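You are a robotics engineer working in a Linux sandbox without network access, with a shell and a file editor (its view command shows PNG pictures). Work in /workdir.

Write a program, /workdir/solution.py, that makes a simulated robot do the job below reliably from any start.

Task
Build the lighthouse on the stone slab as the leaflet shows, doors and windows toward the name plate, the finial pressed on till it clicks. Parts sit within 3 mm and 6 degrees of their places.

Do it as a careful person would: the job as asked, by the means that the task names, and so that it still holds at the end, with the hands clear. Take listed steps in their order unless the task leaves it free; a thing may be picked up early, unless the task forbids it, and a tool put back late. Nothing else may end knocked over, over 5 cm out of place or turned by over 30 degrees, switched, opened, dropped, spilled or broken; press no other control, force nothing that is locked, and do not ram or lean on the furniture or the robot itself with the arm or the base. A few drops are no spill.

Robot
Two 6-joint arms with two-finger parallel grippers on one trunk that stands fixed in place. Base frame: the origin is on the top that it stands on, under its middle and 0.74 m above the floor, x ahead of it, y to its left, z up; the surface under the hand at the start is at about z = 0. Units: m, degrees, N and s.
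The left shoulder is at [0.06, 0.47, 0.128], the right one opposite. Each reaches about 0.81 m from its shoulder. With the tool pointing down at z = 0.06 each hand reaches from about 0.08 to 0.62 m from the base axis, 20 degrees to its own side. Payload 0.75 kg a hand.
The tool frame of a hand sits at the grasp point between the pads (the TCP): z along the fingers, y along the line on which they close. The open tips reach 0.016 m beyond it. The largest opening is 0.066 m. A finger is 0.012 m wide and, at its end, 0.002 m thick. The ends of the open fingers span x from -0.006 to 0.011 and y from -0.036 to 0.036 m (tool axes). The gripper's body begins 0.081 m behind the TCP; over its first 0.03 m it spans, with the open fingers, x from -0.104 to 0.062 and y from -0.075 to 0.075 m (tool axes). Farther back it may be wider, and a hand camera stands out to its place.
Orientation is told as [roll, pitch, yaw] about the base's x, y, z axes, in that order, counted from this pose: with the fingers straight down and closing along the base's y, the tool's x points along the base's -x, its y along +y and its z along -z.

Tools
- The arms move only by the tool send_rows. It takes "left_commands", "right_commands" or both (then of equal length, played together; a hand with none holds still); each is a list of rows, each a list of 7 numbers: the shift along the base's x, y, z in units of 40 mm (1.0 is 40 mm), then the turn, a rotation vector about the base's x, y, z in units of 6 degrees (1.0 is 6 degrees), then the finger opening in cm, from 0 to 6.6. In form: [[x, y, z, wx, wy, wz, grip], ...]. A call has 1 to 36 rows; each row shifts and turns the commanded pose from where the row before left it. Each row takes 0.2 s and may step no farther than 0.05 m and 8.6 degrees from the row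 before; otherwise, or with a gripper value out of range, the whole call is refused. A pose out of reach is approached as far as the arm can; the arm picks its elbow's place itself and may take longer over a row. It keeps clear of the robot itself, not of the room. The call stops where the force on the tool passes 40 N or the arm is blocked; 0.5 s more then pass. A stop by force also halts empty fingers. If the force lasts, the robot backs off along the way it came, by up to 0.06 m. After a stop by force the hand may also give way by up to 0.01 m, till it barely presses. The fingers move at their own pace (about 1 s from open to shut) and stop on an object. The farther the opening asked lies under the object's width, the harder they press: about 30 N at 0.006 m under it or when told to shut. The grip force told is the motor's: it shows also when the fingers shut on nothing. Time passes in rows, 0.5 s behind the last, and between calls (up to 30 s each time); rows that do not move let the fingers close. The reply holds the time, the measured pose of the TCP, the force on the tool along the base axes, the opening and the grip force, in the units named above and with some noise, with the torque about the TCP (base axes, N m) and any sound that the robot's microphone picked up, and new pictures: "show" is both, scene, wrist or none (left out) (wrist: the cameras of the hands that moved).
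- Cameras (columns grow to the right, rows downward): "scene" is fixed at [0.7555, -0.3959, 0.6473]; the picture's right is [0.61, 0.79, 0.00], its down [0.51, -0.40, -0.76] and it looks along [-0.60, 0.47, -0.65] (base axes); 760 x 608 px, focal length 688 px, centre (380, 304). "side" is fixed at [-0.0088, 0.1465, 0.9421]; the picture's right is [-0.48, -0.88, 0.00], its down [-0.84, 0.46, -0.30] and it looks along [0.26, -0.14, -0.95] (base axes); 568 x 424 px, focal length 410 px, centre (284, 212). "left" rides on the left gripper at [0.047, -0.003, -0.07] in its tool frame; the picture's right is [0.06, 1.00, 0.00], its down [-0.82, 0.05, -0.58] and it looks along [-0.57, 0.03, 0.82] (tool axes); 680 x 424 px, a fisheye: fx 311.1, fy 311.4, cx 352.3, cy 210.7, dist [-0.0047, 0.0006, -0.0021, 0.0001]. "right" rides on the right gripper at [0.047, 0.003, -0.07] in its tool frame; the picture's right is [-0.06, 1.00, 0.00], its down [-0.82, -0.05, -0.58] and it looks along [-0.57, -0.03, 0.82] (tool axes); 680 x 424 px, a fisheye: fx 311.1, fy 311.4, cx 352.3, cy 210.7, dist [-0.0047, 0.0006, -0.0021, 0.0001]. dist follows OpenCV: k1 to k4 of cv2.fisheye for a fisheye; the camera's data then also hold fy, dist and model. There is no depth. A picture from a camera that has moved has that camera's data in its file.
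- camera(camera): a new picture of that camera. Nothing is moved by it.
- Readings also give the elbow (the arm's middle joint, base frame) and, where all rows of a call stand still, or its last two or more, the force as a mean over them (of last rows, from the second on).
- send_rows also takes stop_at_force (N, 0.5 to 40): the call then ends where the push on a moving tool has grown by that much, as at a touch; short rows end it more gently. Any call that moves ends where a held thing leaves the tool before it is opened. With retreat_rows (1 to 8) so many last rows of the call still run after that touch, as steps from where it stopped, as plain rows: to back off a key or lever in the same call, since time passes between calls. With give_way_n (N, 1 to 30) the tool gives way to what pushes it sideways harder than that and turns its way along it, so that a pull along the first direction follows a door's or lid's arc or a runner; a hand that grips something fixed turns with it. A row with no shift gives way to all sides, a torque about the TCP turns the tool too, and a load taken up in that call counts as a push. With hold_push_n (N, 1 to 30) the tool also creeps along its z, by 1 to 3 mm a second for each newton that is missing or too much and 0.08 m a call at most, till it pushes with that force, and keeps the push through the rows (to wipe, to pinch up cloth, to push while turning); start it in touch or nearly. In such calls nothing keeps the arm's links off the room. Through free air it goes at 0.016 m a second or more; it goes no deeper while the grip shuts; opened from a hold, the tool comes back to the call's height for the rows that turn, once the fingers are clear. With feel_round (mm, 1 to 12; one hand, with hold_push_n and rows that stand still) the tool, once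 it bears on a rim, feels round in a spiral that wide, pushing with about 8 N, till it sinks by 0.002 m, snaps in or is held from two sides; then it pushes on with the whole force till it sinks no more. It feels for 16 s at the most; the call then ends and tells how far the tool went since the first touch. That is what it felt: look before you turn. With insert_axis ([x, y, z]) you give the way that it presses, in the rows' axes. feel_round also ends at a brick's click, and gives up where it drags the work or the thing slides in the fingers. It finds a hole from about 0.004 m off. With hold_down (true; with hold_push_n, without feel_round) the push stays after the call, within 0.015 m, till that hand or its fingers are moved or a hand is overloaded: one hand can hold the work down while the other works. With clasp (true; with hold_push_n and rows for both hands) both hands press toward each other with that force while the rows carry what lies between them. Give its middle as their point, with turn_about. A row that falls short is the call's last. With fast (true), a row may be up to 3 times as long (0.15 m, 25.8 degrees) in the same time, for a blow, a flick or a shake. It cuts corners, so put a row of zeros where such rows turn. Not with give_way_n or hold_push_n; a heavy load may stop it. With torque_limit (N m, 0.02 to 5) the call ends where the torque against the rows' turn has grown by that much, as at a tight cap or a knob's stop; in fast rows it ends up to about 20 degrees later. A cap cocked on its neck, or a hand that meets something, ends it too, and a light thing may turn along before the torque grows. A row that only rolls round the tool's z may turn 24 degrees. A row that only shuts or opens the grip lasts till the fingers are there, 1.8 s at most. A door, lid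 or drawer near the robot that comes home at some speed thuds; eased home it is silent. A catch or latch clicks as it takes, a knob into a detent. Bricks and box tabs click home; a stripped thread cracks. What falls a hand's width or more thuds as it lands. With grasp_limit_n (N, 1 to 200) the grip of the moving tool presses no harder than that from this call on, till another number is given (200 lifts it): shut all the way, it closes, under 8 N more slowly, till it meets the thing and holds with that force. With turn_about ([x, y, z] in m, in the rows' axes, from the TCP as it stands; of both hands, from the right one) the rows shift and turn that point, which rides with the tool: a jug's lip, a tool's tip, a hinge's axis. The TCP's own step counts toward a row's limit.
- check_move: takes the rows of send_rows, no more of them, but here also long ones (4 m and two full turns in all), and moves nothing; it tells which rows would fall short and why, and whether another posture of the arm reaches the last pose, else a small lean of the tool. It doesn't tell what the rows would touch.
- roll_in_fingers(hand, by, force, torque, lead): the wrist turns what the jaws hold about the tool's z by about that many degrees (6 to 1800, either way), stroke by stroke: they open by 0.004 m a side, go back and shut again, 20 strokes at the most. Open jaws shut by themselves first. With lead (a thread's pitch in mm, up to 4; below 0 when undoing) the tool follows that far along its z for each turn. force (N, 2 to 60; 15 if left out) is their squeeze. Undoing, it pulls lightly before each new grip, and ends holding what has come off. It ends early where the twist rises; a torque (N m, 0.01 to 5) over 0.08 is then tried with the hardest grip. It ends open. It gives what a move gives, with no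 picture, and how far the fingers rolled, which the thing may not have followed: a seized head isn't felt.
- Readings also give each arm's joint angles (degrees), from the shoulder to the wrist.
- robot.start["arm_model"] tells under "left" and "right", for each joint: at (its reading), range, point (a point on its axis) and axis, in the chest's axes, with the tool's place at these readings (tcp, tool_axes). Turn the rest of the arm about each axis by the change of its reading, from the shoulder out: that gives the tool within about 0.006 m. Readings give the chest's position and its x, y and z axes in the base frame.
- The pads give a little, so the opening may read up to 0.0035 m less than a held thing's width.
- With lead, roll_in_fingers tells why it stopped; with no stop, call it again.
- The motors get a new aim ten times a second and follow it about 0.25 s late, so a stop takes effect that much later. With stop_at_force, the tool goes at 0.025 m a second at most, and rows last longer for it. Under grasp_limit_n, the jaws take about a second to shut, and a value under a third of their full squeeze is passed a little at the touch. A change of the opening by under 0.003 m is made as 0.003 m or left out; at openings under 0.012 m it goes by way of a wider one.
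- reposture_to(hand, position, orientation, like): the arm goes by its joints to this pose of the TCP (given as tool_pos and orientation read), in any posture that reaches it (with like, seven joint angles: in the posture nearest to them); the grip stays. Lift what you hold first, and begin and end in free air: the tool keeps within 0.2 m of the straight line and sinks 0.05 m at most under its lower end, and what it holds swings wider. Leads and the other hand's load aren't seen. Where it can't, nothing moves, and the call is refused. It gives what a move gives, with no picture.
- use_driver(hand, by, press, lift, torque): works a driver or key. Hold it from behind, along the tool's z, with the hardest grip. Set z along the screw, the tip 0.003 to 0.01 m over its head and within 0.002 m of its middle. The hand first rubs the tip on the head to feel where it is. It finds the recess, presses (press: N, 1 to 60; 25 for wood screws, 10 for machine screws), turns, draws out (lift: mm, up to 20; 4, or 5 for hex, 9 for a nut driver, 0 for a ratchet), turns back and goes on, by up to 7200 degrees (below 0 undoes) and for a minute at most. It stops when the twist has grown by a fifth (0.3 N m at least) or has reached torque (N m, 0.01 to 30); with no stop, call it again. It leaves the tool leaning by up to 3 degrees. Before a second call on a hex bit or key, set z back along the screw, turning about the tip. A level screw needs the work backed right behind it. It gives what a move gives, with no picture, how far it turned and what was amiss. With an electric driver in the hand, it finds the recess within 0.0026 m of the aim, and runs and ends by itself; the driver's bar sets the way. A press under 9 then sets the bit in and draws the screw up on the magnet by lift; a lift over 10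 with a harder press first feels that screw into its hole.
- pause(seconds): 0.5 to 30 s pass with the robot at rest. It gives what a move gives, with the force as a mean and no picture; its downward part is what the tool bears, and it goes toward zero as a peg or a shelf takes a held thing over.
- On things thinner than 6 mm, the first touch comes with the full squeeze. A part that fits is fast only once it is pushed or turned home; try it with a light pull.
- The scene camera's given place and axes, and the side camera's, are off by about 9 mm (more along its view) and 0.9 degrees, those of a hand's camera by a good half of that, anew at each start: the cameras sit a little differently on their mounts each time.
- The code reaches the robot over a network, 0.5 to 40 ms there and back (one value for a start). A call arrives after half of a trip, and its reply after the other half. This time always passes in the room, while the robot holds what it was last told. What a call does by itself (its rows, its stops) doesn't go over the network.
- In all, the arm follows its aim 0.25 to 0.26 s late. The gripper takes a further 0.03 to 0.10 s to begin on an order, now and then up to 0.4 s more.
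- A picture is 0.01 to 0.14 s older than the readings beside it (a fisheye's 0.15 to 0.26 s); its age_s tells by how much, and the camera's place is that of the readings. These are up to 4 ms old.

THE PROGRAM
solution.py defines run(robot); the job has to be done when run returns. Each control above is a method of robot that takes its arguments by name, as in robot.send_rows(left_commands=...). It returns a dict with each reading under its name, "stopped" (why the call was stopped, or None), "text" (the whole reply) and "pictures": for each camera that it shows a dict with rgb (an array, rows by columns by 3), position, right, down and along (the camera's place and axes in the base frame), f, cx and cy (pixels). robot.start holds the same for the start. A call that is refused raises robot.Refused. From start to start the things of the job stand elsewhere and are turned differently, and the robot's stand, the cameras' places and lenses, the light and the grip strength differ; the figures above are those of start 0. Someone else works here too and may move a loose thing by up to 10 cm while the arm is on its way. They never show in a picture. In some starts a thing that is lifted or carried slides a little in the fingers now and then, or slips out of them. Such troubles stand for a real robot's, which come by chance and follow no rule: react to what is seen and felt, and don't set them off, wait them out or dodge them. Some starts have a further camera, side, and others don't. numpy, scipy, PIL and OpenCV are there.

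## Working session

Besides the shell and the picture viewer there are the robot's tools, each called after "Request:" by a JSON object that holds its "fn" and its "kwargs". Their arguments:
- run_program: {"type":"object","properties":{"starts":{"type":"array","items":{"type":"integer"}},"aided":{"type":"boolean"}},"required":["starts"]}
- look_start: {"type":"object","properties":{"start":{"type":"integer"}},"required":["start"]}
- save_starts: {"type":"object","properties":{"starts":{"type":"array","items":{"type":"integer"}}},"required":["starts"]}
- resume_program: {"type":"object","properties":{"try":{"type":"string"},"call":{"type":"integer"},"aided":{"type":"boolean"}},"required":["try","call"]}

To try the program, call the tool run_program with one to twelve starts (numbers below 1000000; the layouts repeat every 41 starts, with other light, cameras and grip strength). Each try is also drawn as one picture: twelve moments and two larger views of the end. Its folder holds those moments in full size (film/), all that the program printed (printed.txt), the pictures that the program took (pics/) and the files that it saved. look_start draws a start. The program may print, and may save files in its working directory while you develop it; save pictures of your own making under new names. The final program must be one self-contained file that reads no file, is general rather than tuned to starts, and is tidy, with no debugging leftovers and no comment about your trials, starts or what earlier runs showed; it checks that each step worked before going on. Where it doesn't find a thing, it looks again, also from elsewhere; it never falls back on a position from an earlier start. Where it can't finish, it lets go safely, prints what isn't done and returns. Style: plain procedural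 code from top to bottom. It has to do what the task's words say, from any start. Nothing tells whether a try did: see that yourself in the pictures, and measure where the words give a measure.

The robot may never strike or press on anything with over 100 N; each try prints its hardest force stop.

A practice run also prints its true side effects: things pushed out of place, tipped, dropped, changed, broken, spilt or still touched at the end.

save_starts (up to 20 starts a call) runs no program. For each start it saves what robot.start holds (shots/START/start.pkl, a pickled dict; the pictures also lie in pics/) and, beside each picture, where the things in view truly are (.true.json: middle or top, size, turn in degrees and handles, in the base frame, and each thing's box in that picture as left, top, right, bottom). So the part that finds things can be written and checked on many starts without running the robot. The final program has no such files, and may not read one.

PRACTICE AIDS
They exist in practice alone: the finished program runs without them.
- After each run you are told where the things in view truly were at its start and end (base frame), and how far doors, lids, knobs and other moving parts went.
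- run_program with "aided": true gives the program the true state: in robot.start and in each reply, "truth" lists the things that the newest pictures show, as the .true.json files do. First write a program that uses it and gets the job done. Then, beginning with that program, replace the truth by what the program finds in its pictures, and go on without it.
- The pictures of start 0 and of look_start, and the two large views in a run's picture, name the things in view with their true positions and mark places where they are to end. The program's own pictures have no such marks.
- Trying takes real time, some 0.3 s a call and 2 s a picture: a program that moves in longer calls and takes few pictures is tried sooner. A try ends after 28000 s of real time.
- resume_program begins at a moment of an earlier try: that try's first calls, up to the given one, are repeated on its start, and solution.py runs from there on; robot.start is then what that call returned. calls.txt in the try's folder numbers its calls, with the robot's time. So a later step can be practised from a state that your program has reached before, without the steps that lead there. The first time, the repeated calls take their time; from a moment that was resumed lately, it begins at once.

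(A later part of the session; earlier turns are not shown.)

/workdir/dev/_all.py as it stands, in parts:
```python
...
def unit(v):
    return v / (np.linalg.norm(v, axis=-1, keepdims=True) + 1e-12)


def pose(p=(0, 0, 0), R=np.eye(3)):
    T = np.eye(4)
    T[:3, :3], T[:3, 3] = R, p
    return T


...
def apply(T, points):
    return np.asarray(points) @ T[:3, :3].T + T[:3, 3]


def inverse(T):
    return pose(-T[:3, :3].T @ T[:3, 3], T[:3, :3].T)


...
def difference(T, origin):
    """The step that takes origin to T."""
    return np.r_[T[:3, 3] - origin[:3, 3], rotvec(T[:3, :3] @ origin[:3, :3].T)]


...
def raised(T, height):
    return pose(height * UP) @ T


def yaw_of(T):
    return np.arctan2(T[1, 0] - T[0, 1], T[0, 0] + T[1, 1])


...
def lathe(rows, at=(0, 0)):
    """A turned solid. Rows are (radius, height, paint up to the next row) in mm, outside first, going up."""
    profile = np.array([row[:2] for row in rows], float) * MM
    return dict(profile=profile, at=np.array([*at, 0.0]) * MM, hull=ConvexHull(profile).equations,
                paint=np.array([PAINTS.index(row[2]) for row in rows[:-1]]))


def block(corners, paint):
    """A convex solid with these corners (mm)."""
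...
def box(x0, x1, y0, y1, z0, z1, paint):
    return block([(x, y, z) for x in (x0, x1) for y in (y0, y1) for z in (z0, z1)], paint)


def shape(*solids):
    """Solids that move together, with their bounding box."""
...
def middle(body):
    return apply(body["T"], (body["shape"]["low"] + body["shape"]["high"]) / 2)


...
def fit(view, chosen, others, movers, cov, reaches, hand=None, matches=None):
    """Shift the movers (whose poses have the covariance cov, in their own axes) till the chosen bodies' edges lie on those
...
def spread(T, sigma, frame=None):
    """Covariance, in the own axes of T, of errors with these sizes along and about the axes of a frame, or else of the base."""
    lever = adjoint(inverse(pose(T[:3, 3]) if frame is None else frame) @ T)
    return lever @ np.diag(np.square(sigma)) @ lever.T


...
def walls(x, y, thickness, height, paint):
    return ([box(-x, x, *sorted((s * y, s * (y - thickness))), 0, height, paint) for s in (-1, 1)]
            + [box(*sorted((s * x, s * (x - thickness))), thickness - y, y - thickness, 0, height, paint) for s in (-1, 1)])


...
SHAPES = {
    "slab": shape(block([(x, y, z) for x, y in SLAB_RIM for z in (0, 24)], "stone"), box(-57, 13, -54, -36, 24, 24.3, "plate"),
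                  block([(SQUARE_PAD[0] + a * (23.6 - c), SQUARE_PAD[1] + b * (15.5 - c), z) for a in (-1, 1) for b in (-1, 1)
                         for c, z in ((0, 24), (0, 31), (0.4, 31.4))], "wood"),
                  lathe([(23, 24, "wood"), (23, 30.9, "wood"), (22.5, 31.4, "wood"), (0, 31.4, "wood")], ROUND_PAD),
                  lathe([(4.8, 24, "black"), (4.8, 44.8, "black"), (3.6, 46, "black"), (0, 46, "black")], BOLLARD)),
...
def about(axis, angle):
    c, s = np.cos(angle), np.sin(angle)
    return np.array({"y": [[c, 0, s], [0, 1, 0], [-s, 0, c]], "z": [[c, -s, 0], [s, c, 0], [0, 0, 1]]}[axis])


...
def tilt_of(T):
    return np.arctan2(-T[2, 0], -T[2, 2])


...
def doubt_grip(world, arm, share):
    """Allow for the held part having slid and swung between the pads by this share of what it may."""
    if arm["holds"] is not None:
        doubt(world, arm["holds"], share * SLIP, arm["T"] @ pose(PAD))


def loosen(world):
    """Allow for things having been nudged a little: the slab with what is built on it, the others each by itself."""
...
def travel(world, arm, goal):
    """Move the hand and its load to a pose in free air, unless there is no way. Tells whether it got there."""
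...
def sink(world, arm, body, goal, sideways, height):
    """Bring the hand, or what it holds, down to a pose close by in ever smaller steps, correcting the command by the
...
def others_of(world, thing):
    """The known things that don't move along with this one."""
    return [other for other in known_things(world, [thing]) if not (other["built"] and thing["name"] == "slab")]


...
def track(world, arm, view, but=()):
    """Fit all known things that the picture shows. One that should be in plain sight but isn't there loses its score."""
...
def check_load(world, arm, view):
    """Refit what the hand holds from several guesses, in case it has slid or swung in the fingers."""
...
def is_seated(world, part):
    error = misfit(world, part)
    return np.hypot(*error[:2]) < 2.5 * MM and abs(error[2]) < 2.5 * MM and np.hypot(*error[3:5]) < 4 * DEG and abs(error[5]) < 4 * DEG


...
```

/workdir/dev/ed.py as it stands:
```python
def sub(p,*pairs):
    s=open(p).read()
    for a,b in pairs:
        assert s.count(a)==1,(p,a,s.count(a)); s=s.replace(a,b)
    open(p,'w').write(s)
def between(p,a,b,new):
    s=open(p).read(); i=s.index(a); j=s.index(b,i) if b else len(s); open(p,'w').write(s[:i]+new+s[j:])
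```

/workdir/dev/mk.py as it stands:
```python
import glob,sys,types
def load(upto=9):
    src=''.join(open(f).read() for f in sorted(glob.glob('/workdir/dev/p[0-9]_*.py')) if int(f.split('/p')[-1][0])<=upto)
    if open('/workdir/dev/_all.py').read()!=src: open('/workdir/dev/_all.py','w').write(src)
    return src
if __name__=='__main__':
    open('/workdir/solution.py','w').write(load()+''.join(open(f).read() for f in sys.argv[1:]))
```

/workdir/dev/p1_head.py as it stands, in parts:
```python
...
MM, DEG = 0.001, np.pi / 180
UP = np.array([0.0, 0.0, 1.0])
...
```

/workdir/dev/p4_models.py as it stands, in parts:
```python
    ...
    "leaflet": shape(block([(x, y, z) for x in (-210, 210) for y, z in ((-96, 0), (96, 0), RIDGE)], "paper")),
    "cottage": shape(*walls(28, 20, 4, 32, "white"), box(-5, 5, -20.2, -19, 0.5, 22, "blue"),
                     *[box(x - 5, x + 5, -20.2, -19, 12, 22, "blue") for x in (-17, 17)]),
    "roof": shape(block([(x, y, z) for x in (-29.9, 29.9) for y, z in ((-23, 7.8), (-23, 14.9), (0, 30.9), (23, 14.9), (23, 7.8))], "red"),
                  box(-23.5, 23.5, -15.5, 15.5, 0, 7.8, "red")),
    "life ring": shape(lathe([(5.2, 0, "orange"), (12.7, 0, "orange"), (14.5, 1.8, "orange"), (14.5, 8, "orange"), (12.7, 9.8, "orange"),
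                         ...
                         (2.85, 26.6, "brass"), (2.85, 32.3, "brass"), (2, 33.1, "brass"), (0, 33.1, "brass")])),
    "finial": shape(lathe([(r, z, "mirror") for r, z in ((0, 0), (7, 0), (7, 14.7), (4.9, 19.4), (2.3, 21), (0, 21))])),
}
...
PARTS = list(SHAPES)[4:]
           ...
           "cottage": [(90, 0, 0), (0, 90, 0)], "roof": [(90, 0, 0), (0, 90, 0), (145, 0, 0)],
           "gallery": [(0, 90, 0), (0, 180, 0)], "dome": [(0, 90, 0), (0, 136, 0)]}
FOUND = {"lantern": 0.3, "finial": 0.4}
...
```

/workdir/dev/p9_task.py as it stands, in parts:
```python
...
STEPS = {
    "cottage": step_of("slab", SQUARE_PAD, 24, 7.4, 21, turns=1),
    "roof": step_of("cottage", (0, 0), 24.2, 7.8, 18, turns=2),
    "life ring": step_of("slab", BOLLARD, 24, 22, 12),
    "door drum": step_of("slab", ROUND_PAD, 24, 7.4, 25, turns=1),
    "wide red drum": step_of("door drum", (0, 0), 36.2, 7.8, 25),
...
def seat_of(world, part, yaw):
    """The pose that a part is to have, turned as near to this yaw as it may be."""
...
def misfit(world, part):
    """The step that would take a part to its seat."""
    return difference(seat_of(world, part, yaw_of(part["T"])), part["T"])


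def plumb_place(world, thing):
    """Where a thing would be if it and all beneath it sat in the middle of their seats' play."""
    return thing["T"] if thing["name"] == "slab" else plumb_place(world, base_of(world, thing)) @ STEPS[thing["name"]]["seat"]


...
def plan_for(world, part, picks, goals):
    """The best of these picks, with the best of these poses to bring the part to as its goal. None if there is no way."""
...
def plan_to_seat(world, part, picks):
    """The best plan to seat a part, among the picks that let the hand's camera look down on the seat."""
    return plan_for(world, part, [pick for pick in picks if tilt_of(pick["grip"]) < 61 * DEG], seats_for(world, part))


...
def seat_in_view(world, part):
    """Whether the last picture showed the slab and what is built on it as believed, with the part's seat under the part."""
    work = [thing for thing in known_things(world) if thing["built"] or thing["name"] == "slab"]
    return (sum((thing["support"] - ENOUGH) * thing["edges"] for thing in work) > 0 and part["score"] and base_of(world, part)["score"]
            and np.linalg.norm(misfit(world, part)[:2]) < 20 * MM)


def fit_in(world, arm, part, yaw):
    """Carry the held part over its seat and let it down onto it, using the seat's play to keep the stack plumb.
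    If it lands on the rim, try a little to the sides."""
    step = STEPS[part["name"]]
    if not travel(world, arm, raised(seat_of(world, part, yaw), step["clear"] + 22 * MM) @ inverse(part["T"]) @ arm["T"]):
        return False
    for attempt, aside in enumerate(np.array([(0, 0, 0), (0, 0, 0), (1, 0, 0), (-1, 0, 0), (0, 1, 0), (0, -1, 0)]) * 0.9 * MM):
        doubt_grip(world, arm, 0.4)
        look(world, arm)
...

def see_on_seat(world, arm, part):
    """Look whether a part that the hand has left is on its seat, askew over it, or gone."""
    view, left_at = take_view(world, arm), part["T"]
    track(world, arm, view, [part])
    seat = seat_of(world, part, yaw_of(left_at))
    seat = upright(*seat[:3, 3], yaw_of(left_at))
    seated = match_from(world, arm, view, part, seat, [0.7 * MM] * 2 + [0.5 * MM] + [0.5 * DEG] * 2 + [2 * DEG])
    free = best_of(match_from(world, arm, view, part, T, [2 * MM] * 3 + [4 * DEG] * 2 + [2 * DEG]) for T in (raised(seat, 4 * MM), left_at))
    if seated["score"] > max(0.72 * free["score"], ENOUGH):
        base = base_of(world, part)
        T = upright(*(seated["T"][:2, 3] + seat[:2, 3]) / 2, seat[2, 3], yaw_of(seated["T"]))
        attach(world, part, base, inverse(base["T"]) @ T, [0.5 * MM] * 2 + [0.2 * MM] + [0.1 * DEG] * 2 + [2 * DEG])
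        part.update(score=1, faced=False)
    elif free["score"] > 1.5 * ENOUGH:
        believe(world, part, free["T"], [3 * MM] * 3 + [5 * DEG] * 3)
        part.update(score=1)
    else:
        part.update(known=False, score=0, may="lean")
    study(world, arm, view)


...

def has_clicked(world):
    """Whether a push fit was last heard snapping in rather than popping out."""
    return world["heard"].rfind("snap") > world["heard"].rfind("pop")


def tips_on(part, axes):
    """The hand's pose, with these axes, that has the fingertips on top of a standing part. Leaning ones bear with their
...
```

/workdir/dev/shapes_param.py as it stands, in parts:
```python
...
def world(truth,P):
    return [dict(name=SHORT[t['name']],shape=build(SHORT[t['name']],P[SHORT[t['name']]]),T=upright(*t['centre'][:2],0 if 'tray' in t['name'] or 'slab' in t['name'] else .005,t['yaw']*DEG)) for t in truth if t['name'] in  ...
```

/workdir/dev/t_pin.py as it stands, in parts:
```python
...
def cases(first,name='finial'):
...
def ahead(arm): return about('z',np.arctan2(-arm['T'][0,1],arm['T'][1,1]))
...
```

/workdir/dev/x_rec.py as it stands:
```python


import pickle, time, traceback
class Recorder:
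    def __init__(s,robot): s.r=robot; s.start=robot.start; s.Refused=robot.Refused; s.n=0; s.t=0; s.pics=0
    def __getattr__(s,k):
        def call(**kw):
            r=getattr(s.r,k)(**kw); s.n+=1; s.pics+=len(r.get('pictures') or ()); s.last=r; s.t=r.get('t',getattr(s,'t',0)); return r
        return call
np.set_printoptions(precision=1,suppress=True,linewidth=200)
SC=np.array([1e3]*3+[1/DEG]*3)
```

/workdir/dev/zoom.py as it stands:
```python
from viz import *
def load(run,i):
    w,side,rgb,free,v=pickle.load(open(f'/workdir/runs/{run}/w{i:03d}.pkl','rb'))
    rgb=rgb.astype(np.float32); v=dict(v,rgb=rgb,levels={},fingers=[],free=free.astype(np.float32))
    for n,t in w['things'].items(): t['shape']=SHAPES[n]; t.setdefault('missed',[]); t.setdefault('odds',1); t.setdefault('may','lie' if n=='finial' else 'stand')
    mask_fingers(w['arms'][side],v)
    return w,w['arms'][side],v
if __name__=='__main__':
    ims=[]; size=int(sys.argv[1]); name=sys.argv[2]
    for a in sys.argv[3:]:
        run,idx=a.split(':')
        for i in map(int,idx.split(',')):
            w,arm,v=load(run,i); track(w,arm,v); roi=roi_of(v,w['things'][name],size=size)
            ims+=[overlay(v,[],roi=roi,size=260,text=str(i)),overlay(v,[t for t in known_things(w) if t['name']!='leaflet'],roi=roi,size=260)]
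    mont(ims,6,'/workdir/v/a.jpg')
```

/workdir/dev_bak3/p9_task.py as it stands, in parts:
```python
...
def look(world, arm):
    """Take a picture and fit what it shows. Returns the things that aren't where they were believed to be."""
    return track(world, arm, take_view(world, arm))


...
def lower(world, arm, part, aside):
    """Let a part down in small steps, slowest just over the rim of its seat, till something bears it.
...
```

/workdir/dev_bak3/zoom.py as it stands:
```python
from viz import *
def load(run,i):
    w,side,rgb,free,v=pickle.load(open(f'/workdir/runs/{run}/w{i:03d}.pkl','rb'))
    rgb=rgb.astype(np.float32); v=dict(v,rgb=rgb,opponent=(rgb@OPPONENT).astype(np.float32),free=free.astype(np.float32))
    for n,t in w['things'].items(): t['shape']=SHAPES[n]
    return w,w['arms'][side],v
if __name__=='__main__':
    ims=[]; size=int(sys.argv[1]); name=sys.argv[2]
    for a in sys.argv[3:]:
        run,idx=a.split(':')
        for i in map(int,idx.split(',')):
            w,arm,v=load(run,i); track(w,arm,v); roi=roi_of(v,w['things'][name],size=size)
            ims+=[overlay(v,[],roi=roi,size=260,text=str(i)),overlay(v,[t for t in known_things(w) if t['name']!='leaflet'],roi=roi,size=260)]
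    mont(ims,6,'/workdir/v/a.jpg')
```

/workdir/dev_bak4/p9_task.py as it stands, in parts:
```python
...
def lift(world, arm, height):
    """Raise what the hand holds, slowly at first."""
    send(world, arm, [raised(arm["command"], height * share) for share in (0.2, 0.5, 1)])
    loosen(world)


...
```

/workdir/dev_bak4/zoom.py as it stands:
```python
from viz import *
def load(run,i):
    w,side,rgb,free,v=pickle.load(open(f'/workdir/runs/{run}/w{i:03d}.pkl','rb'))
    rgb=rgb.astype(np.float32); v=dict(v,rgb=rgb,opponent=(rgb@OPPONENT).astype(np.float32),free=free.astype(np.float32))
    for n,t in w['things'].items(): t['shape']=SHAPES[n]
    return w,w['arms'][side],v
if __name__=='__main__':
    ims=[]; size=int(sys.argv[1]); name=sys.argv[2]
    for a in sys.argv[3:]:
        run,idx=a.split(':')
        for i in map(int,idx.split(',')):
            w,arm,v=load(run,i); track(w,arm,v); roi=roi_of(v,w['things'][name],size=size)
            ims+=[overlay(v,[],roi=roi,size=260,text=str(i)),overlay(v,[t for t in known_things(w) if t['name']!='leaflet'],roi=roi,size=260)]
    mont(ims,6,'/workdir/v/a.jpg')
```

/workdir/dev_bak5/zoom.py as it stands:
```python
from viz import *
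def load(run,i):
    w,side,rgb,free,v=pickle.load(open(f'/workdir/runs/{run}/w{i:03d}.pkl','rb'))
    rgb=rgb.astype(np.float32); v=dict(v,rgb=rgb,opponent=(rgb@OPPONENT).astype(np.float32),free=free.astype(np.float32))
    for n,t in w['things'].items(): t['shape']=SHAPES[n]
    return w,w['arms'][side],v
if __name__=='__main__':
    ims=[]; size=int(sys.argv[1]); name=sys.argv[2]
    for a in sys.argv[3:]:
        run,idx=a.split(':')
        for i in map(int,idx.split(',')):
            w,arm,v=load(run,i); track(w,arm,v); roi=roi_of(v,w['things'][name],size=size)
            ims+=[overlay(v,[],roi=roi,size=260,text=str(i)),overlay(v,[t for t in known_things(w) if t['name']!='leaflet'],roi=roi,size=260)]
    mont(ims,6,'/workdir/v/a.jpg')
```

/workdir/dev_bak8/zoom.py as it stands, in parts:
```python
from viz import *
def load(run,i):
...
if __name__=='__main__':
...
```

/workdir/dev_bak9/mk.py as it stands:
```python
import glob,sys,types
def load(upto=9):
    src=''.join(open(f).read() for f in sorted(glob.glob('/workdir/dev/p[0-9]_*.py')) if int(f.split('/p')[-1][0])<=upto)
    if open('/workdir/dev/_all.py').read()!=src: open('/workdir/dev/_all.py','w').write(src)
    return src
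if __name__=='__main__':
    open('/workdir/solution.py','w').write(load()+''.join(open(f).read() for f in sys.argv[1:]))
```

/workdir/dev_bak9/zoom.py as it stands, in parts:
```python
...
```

View /workdir/v/a.jpg

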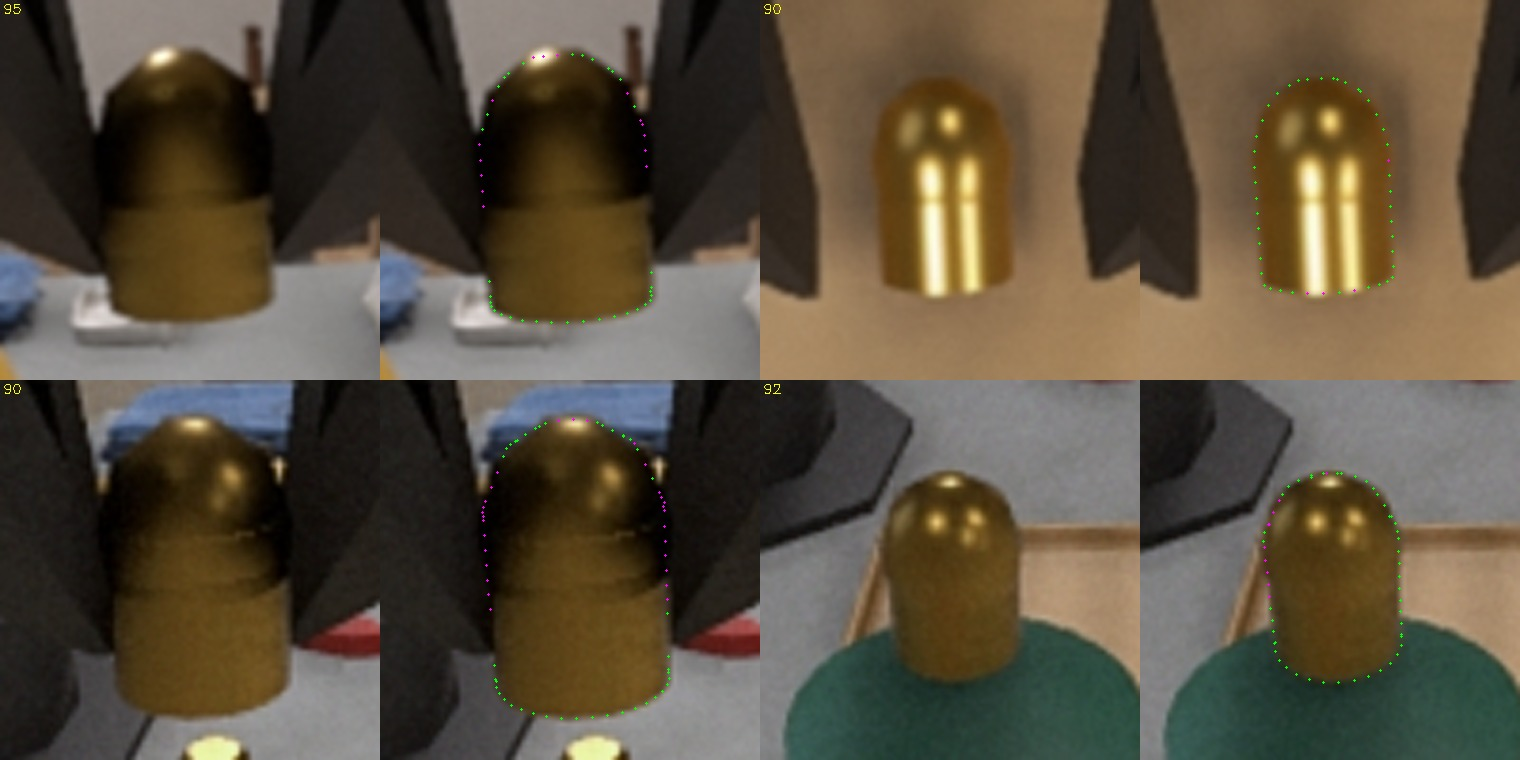

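```bash
cd /workdir/dev && export OMP_NUM_THREADS=1 && cat > t_pin4.py <<'E'
from t_pin import *
def fin(p):
    r0,z0,r1,z1,r2,z2,r3,z3,r4,h=p
    return shape(lathe([(r,z,'mirror') for r,z in ((0,0),(r0,0),(r0,z0),(r1,z1),(r2,z2),(r3,z3),(r4,h),(0,h))]))
data=[]
for c in cases(32):
    if c['place']<10 or '12903' in c['run']: continue
    w,arm,v=load(c['run'],c['views'][0][0]); g0=inverse(arm['T'])@w['things']['finial']['T']
    for i,kind in ((c['views'][0][0]-1,'ground'),(c['views'][1][0],'held'),(c['views'][-1][0]+3,'dome')):
        try: w,arm,v=load(c['run'],i)
        except FileNotFoundError: continue
        p=w['things']['finial']
        if not p['known']: continue
        track(w,arm,v)
        if p['support']<.25 or kind=='dome' and not is_seated(w,p): continue
        ref=arm['T']@g0 if kind=='held' else p['T']
        ray=unit(middle(p)-v['T'][:3,3]); T=pose(ray*((middle(dict(p,T=ref))-middle(p))@ray))@p['T']
        x=unit(np.cross(ray,[0,1,.1])); frame=pose(middle(dict(p,T=T)),np.array([x,np.cross(ray,x),ray]).T)
        data.append((kind,w,arm,v,p,T,frame))
def ev(f,free=False):
    out={}
    for kind,w,arm,v,p,T,frame in data:
        b=dict(p,shape=f,T=T); fit(v,[b],others_of(w,p),[b],spread(T,[MM,MM,3*MM if free else .01*MM,2*DEG,2*DEG,2*DEG],frame),[2,2])
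        out.setdefault(kind,[]).append((b['support']*100,(apply(b['T'],.01*UP)-apply(T,.01*UP))@frame[:3,2]*1e3,(difference(b['T'],T)[3:]@ahead(arm))[1]/DEG))
    return {k:(np.mean(x,0),np.std(x,0)) for k,x in out.items()} if free else np.mean([np.mean(x,0)[0] for x in out.values()])
print(len(data),ev(SHAPES['finial']),ev(SHAPES['finial'],True),flush=True)
p=np.array([6.9,9,7.35,12,6.9,15.5,4.6,19,1.6,21.]); best=ev(fin(p)); print(best)
st=np.array([.1,1,.15,1,.2,.6,.3,.3,.5,.15])
for s in (1,1,.5):
    for k in range(10):
        for d in (1,-1):
            q=p.copy(); q[k]+=d*s*st[k]; e=ev(fin(q))
            if e>best: p,best=q,e; break
    print(best,p.round(2).tolist(),flush=True)
print(ev(fin(p),True))
E
time python3 t_pin4.py
```

```text
73 49.6945326209353 {'ground': (array([61.8,  0.7, -0.7]), array([5.6, 0.4, 0.3])), 'held': (array([41.4,  1.2, -0.1]), array([5.5, 0.6, 0.2])), 'dome': (array([50.8, -0.2, -0.5]), array([4.4, 0.8, 0.4]))}
53.376369370507994
55.128997904315874 [6.9, 8.0, 7.35, 12.0, 6.7, 16.1, 4.9, 19.0, 2.1, 21.0]
55.497962591531234 [6.8, 8.0, 7.35, 13.0, 6.7, 16.1, 4.9, 19.0, 2.1, 21.0]
55.968050399820044 [6.8, 7.5, 7.35, 12.5, 6.6, 16.4, 4.9, 19.0, 2.1, 21.08]
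{'ground': (array([68.7, -0. , -0. ]), array([3.7, 0.5, 0.3])), 'held': (array([41.6,  0.2,  0.4]), array([5.6, 0.6, 0.3])), 'dome': (array([61.7,  0.8,  0. ]), array([3.9, 0.6, 0.6]))}
real	1m33.123s
user	1m32.233s
sys	0m0.856s
```

```bash
cd /workdir/dev && export OMP_NUM_THREADS=1 && python3 - <<'E'
s=open('t_pin4.py').read()
s=s.replace("'finial'","NAME").replace("cases(32)","cases(32,NAME)").replace("or '12903' in c['run']","or c['pick']!=c['place']").replace("c['views'][-1][0]+3","c['views'][-1][0]+1")
a=s.index('def fin'); b=s.index('data=[]')
s=s[:a]+'''NAME=sys.argv[1]
def fin(p):
    if NAME=='roof':
        L,W,z0,z1,h,top=p
        return shape(block([(x, y, z) for x in (-L,L) for y, z in ((-W, z0), (-W, z1), (-top-.01, h), (top+.01,h), (W, z1), (W, z0))], "red"),box(-23.5, 23.5, -15.5, 15.5, 0, z0, "red"))
    x,y,t,h=p
    return shape(*walls(x,y,t,h,'white'),*SHAPES['cottage']['solids'][4:])
'''+s[b:]
s=s.replace("p=np.array([6.9,9,7.35,12,6.9,15.5,4.6,19,1.6,21.])","p=np.array([29.9,23,7,14.9,30.9,0] if NAME=='roof' else [28,20,4,32.])").replace("st=np.array([.1,1,.15,1,.2,.6,.3,.3,.5,.15])","st=[.15,.15,.3,.4,.3,.6] if NAME=='roof' else [.15,.15,.2,.2]").replace("range(10)","range(len(p))")
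open('t_pin5.py','w').write(s)
E
(python3 t_pin5.py roof > /tmp/r.txt 2>&1 &) ; python3 t_pin5.py cottage; sleep 20; cat /tmp/r.txt
```

```text
90 59.30253500982235 {'ground': (array([61.3,  0.1, -0.2]), array([5. , 0.2, 0.1])), 'held': (array([51.1,  0.2, -0. ]), array([3.3, 0.4, 0. ])), 'dome': (array([68.7,  0.1, -0.1]), array([3.9, 0.2, 0.2]))}
59.30253500982235
59.85826627131232 [28.0, 20.0, 4.0, 31.8]
59.85826627131232 [28.0, 20.0, 4.0, 31.8]
60.208062828792755 [28.0, 20.0, 3.9, 31.7]
{'ground': (array([61.8, -0.2, -0. ]), array([6. , 0.2, 0.1])), 'held': (array([52.6, -0.2,  0.2]), array([3.7, 0.4, 0.1])), 'dome': (array([69.2, -0.1, -0. ]), array([4.2, 0.2, 0.1]))}
90 56.277577581151974 {'ground': (array([58.2,  0.1, -0.3]), array([5.5, 0.1, 0.5])), 'held': (array([56.1,  0.4, -0. ]), array([4.6, 0.9, 0.1])), 'dome': (array([64.7, -0.7, -0.3]), array([3.2, 0.2, 0.5]))}
54.79243610675096
57.22360088505624 [29.9, 22.85, 7.3, 14.9, 30.9, 0.0]
57.2799405269937 [29.9, 22.85, 7.6, 15.3, 30.9, 0.0]
57.48286454793095 [29.9, 22.85, 7.6, 15.1, 30.9, 0.0]
{'ground': (array([59.8,  0. , -0.2]), array([5.6, 0.2, 0.5])), 'held': (array([58.4,  0.4,  0.1]), array([4.9, 0.9, 0.1])), 'dome': (array([64.7, -0.8, -0.2]), array([3.2, 0.3, 0.6]))}
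```

```bash
cd /workdir && awk '/PLAN finial/{f=1} f' runs/037_start11909/log.txt | grep -v "^      [sp] " | head -42 | cut -c1-190; cd dev; export OMP_NUM_THREADS=1; python3 zoom.py 150 finial 037_start11909:92,93,94,95,96,97
```

```text
PLAN finial right 5.3 pick 20 place 18 w14 open24 to [ 288.5 -153.    12. ] detour up0.0>0.0
  travel finial => True w66.0 q[ -6.  -0.  73.  -5. 112. -17.] 0.1s
  travel finial => True w66.0 q[ 53.  31.  84.  17.  50. -52.] 0.1s
  V87 r t894 c612 hand[-0.5  0.1  0.1 -0.1 -0.3 -0. ] part[ 0.1 -0.1  0.   0.   0.  -0.5] 0.64/40 base 0.00/0  2.5s
  V88 r t904 c619 hand[-0.1  0.1 -0.2  0.   0.   0. ] part[-0.   0.   0.   0.1  0.  -0.2] 0.59/45 base 0.00/0  0.2s
  close_on finial => True  3.1s
  V89 r t912 c629 hand[ 0.   0.1 -0.1 -0.   0.  -0. ] part[-0.1  0.8 -0.2  0.1  0.  -0. ] 0.45/64 base 0.00/0  0.6s
  travel finial => True w13.5 q[ 49.  20.  99.  19.  53. -67.] 0.0s
  V90 r t917 c632 hand[ 0.2 -0.1  0.1  0.   0.1 -0. ] part[ 0.1  0.1 -0.1  0.   0.1 -0.2] 0.51/65 base 0.00/0  0.4s
  V91 r t928 c644 hand[-0.1 -0.3  0.1 -0.   0.1  0. ] part[-0.2  0.1 -0.  -0.  -0.  -0.6] 0.69/55 base 0.00/0  2.2s
  set_down finial => None w65.8 q[ 48.  20. 102.  19.  50. -69.] 2.8s
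  carry finial => None  15.8s
  next_move finial => ('right', np.float64(4.72), 'tilt', -50)  2.5s
PLAN finial right 4.7 pick 40 place -50 w14 open24 to [386.6  78.1 236.5] 
  travel finial => True w65.8 q[ 70.  49.  62. -24. 101. 147.] 0.2s
  V92 r t948 c649 hand[-0.6 -0.3  0.3 -0.3  0.1  0. ] part[ 0.4  0.1 -0.   0.9  0.2  0.1] 0.67/56 base 0.00/0  1.7s
  V93 r t955 c654 hand[-0.1  0.   0.1  0.1  0.  -0. ] part[-0.   0.  -0.   0.2  0.1  0. ] 0.64/66 base 0.00/0  0.1s
  close_on finial => True  2.2s
    !! SLID finial [-0.6  1.8 -3.1 16.9  4.5 -0.7]
  V94 r t962 c661 hand[-0.   0.  -0.1 -0.   0.   0. ] part[-0.8  2.2 -3.1 17.4  4.7 -0.9] 0.42/38 base 0.00/0  0.3s
    !! c 662 ['right SHORT: row 33 (row 33: the arm is stretched; short by 0.011 m and 3.0 degrees)']
  travel finial => True w13.5 q[ 54.  58.   0.  18.  93. 151.] 0.3s
    !! SLID finial [ -0.2  -4.1  -3.4 -22.3   0.    0.3]
  V95 r t973 c665 hand[ 0.1 -0.8 -1.9  0.2  0.4 -0.2] part[ -0.2  -4.8  -5.1 -21.8   0.4   0.1] 0.46/60 base 0.68/71 REL[-16.5 -26.4  23.1 -22.    0.9   0. ]  1.2s
  fit_in finial => False w13.5 q[ 54.  57.   1.  18.  93. 151.] 1.6s
  travel finial => True w13.5 q[ 68.  41.  72. -22.  92. 146.] 0.3s
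  V96 r t986 c670 hand[-0.1  0.6 -0.2 -0.2 -0.2  0. ] part[ 0.   0.5 -0.2 -0.  -0.1  0.4] 0.45/58 base 0.00/0  0.3s
  V97 r t1001 c688 hand[ 0.3  0.1  0.  -0.1  0.1  0. ] part[-0.3  1.9 -0.   1.7  0.4  0.6] 0.67/56 base 0.00/0  1.4s
  set_down finial => None w65.8 q[ 69.  46.  65. -22.  98. 146.] 2.2s
  carry finial => None  9.2s
  next_move finial => ('right', np.float64(4.82), 'tilt', 58)  2.6s
PLAN finial right 4.8 pick -30 place 58 w14 open24 to [388.1  78.  236.9] 
  travel finial => True w65.8 q[ 68.  43.  66. -19.  95. -35.] 0.1s
  V98 r t1012 c692 hand[ 0.5 -0.9  1.4 -0.5 -0.  -0.1] part[-0.2  0.6 -0.  -0.4 -0.1  0.2] 0.67/50 base 0.00/0  1.8s
  V99 r t1019 c697 hand[-0.  -0.1  0.1 -0.   0.1  0. ] part[-0.   0.1 -0.   0.4  0.1  0.1] 0.63/48 base 0.00/0  0.1s
  close_on finial => True  2.2s
  V100 r t1026 c704 hand[-0.  0.  0.  0.  0.  0.] part[ 0.  -0.2 -0.3  0.3  0.1  0. ] 0.46/53 base 0.00/0  0.4s
    !! c 705 ['right SHORT: row 15 (row 15: joint 5 at its end (1 is at the shoulder); short by 0.007 m and 0.0 degrees)']
  travel finial => True w13.5 q[ 50.  41.  42.  41.  54. -49.] 0.6s
  V101 r t1039 c709 hand[ 0.4  0.7  0.6  0.   0.2 -0.1] part[ 0.4  1.1  0.5  0.1  0.2 -0.1] 0.34/51 base 0.65/115 REL[ 1.5  1.8 33.9 -1.1  1.9  0. ]  0.3s
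  V102 r t1043 c714 hand[-0.3  0.3  0.1  0.1 -0.   0. ] part[-0.3  0.6  0.1  0.3  0.   0. ] 0.34/51 base 0.55/188 REL[-0.6  1.  14.4  0.2  0.1 -0. ]  0.3s
  V103 r t1061 c739 hand[ 0.1 -0.   0.1 -0.  -0.   0. ] part[ 0.1 -0.2 -0.   1.1 -0.2  0. ] 0.37/53 base 0.54/148 REL[-0.1  0.7  0.5  2.4 -0.1 -0. ] ['LOST lantern'] 0.6s
```

View /workdir/v/a.jpg

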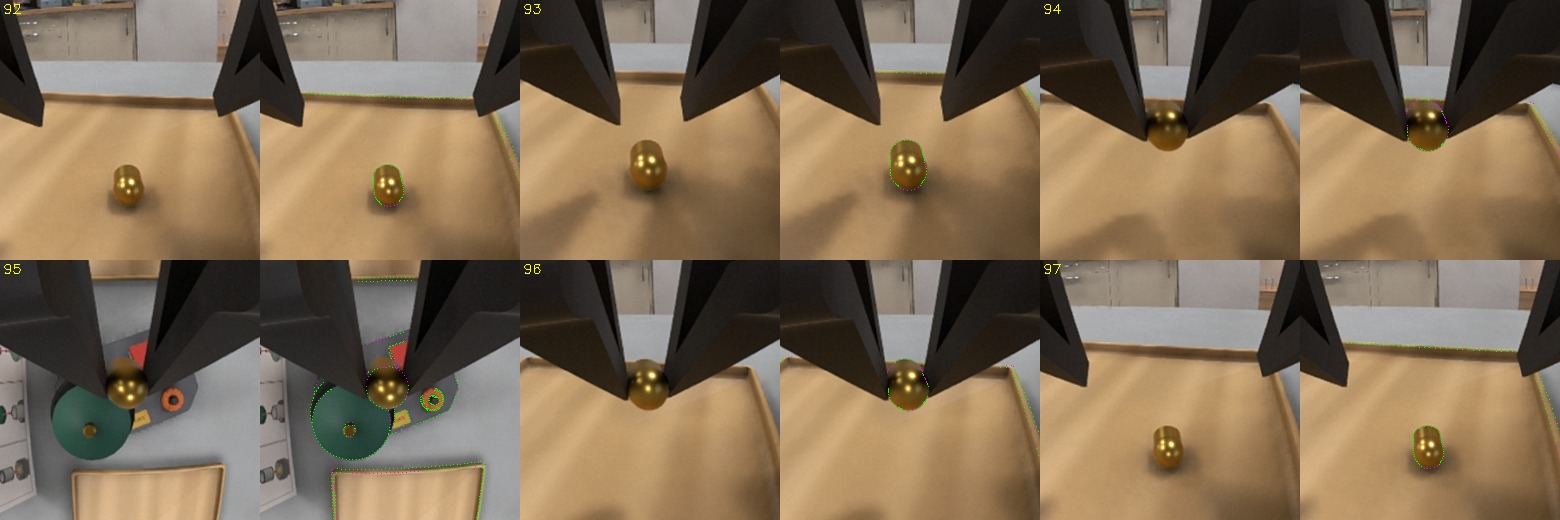

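```bash
cd /workdir/dev && export OMP_NUM_THREADS=1 && cat > /tmp/e3.py <<'E'
import sys; sys.path.insert(0,'/workdir/dev')
from ed import *
sub('/workdir/dev/p4_models.py',
 ('((0, 0), (7, 0), (7, 14.7), (4.9, 19.4), (2.3, 21), (0, 21))])),','((0, 0), (6.8, 0), (6.8, 7.8), (7.35, 12.5), (6.6, 16.3), (4.9, 19),\n                                                         (2.1, 21), (0, 21))])),'),
 ('walls(28, 20, 4, 32, "white")','walls(28, 20, 4, 31.8, "white")'),
 ('for y, z in ((-23, 7.8), (-23, 14.9), (0, 30.9), (23, 14.9), (23, 7.8))], "red"),\n                  box(-23.5, 23.5, -15.5, 15.5, 0, 7.8, "red")),',
  '\n                         for y, z in ((-22.85, 7.6), (-22.85, 15), (0, 30.9), (22.85, 15), (22.85, 7.6))], "red"),\n                  box(-23.5, 23.5, -15.5, 15.5, 0, 7.6, "red")),'),
 ('for x in (-29.9, 29.9) \n','for x in (-29.9, 29.9)\n'),
 ('"dome": [(0, 90, 0), (0, 136, 0)]}','"dome": [(0, 90, 0), (0, 136, 0)], "finial": [(0, 88, 0)]}'))
sub('/workdir/dev/p9_task.py',
 ('(0, 0), 24.2, 7.8, 18, turns=2)','(0, 0), 24.8, 7.4, 18, turns=2)'),
 ('''among the picks that let the hand's camera look down on the seat."""
    return plan_for(world, part, [pick for pick in picks if tilt_of(pick["grip"]) < 61 * DEG]''','''among the picks that let the hand's camera look at it and its seat from aside and above."""
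    return plan_for(world, part, [pick for pick in picks if -DEG < tilt_of(pick["grip"]) < 61 * DEG]'''))
between('/workdir/dev/p9_task.py','def fit_in(','def see_on_seat','''def has_gone_in(world, part):
    """Whether a part is seen well down on its seat, and straight, so that it may be let go."""
    error, depth = misfit(world, part), STEPS[part["name"]]["depth"]
    return part["score"] and -error[2] < depth - 3.5 * MM and np.hypot(*error[:2]) < 3.5 * MM and np.hypot(*error[3:5]) < 9 * DEG


def bring_over(world, arm, part, yaw):
    """Carry the held part over its seat and look. If it has swung in the fingers, turn the hand to suit and look again.
    Tells whether it hangs there."""
    for _ in range(3):
        over = raised(seat_of(world, part, yaw), STEPS[part["name"]]["clear"] + 22 * MM)
        if not travel(world, arm, over @ inverse(part["T"]) @ arm["T"]):
            return False
        doubt_grip(world, arm, 0.4)
        look(world, arm)
        if arm["holds"] is None or np.linalg.norm(misfit(world, part)[3:]) < 12 * DEG:
            break
    return arm["holds"] is not None and seat_in_view(world, part)


def fit_in(world, arm, part, yaw):
    """Carry the held part over its seat and let it down onto it, using the seat's play to keep the stack plumb.
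    If it doesn't go in, lift it and try again, also a little to the sides."""
    step = STEPS[part["name"]]
    for attempt, aside in enumerate(np.array([(0, 0, 0), (0, 0, 0), (1, 0, 0), (-1, 0, 0), (0, 1, 0), (0, -1, 0)]) * 0.9 * MM):
        if arm["holds"] is None or not bring_over(world, arm, part, yaw):
            return False
        for height in [step["clear"] + 3 * MM] * (step["clear"] > step["depth"]) + [step["depth"] + 7 * MM]:
            if arm["holds"] is not None:
                sink(world, arm, part, raised(seat_of(world, part, yaw_of(part["T"])), height), 0.8 * MM, 2 * MM)
        doubt_grip(world, arm, 0.12)
        look(world, arm)
        if arm["holds"] is None:
            return False
        error = misfit(world, part)
        if np.hypot(*error[:2]) < 3 * MM and -error[2] > step["depth"] + MM and np.linalg.norm(error[3:]) < 3.5 * DEG:
            goal = pose(about("z", np.arctan2(-arm["T"][0, 1], arm["T"][1, 1])) @ aside) @ seat_of(world, part, yaw_of(part["T"]))
            drift = (plumb_place(world, part) - goal)[:2, 3]
            lower(world, arm, part, goal, step["depth"], drift / max(1.6, np.hypot(*drift) / MM) * (attempt == 0))
            doubt_grip(world, arm, 0.4)
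            loosen(world)
            look(world, arm)
            if has_gone_in(world, part):
                return True
        lift(world, arm, max(14 * MM, step["clear"] + 10 * MM + misfit(world, part)[2]))
    return False


''')
E
python3 /tmp/e3.py && cat > t_pin6.py <<'E'
from t_pin import *
for name in sys.argv[2:] or PARTS:
  n=0
  for c in cases(int(sys.argv[1]),name):
    if c['place']<0: continue
    try: w,arm,v=load(c['run'],c['views'][-1][0])
    except FileNotFoundError: continue
    p=w['things'][name]; n+=1
    if arm['holds'] is None: continue
    check_load(w,arm,v); track(w,arm,v); e=-misfit(w,p); A=ahead(arm); t=c['views'][-1][1]
    if not has_gone_in(w,p) or (t or 0)>6: print(name,c['run'],c['views'][-1],bool(has_gone_in(w,p)),(e[:3]@A)*1e3,(e[3:]@A)/DEG,round(p['support'],2),p['score'])
  print(name,n,flush=True)
E
python3 t_pin6.py 30
```

```text
cottage 34
roof 33
life ring 034_start11205 (38, 28) False [-0.1  0.5 17.4] [ 0.3 25.9 -0. ] 0.48 0.6591105769999845
life ring 035_start13110 (25, 7) True [ 0.3 -0.5 14.8] [0.1 5.9 0. ] 0.51 0.6458337416900459
life ring 33
door drum 38
wide red drum 32
window drum 034_start11619 (53, 7) True [-0.1 -0.5  3.9] [ 1.1  7.2 -1.3] 0.57 1
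window drum 35
narrow red drum 32
gallery 32
lamp 32
lantern 036_start13731 (106, 180) True [-0.5 -0.4  0.4] [-0.2 -0.   0. ] 0.34 0.4174393379984441
lantern 32
dome 32
finial 030_start8031 (138, 27) False [ 3.2 -0.2  2.1] [ -2.1 -14.9   0. ] 0.45 0.6486232507043593
finial 032_start11205 (107, 1) False [ 0.3 -0.1 -1.1] [-0.5  9.4 -0. ] 0.23 0.6349672813408218
finial 034_start12820 (110, 38) False [ 9.  -1.  -0.1] [ -3.5 -33.2  -0. ] 0.36 0.5417997933445414
finial 035_start13027 (97, 4) False [ 0.5 -0.5  1. ] [-0.3 -9.3 -0. ] 0.46 0.5986000449710374
finial 036_start12903 (149, 53) False [2.9 0.5 3.5] [  1.9 -45.1   0. ] 0.36 0.5792291885982627
finial 037_start13607 (97, None) False [-1.2 -0.2  0.9] [ -0.4 -19.5   0. ] 0.27 0.676969426765984
finial 27
```

```bash
cd /workdir/dev && export OMP_NUM_THREADS=1 && cat > /tmp/e4.py <<'E'
import sys; sys.path.insert(0,'/workdir/dev')
from ed import *
clicked='''def has_clicked(world):
    """Whether a push fit was last heard snapping in rather than popping out."""
    return world["heard"].rfind("snap") > world["heard"].rfind("pop")


'''
sub('/workdir/dev/p9_task.py',(clicked,''),('def has_gone_in(',clicked+'def has_gone_in('),
 ('''"""Whether a part is seen well down on its seat, and straight, so that it may be let go."""
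''','''"""Whether a part has clicked home or is seen well down on its seat, and straight, so that it may be let go."""
    if part["name"] == "finial" and has_clicked(world):
        return True
'''),('np.hypot(*error[3:5]) < 9 * DEG','np.hypot(*error[3:5]) < 12 * DEG'))
E
python3 /tmp/e4.py && cd .. && python3 dev/mk.py dev/x_rec.py dev/x_dbg.py && python3 -c "import solution; print('ok')"; grep -h "heard" runs/03[4-7]*/log.txt | sed 's/.*heard/heard/' | sort | uniq -c; python3 - <<'E'
for L in (36,19,12,16,28,30): print(L,[s for s in range(20000,20100) if s%41==L])
E
```

```text
ok
     22 heard: snap']
      1 heard: thud', 'stopped in row 8 (right hand): the held thing left the tool; the commanded pose is now the measured one']
     16 heard: thud']
      2 heard: thud, thud']
36 [20003, 20044, 20085]
19 [20027, 20068]
12 [20020, 20061]
16 [20024, 20065]
28 [20036, 20077]
30 [20038, 20079]
```

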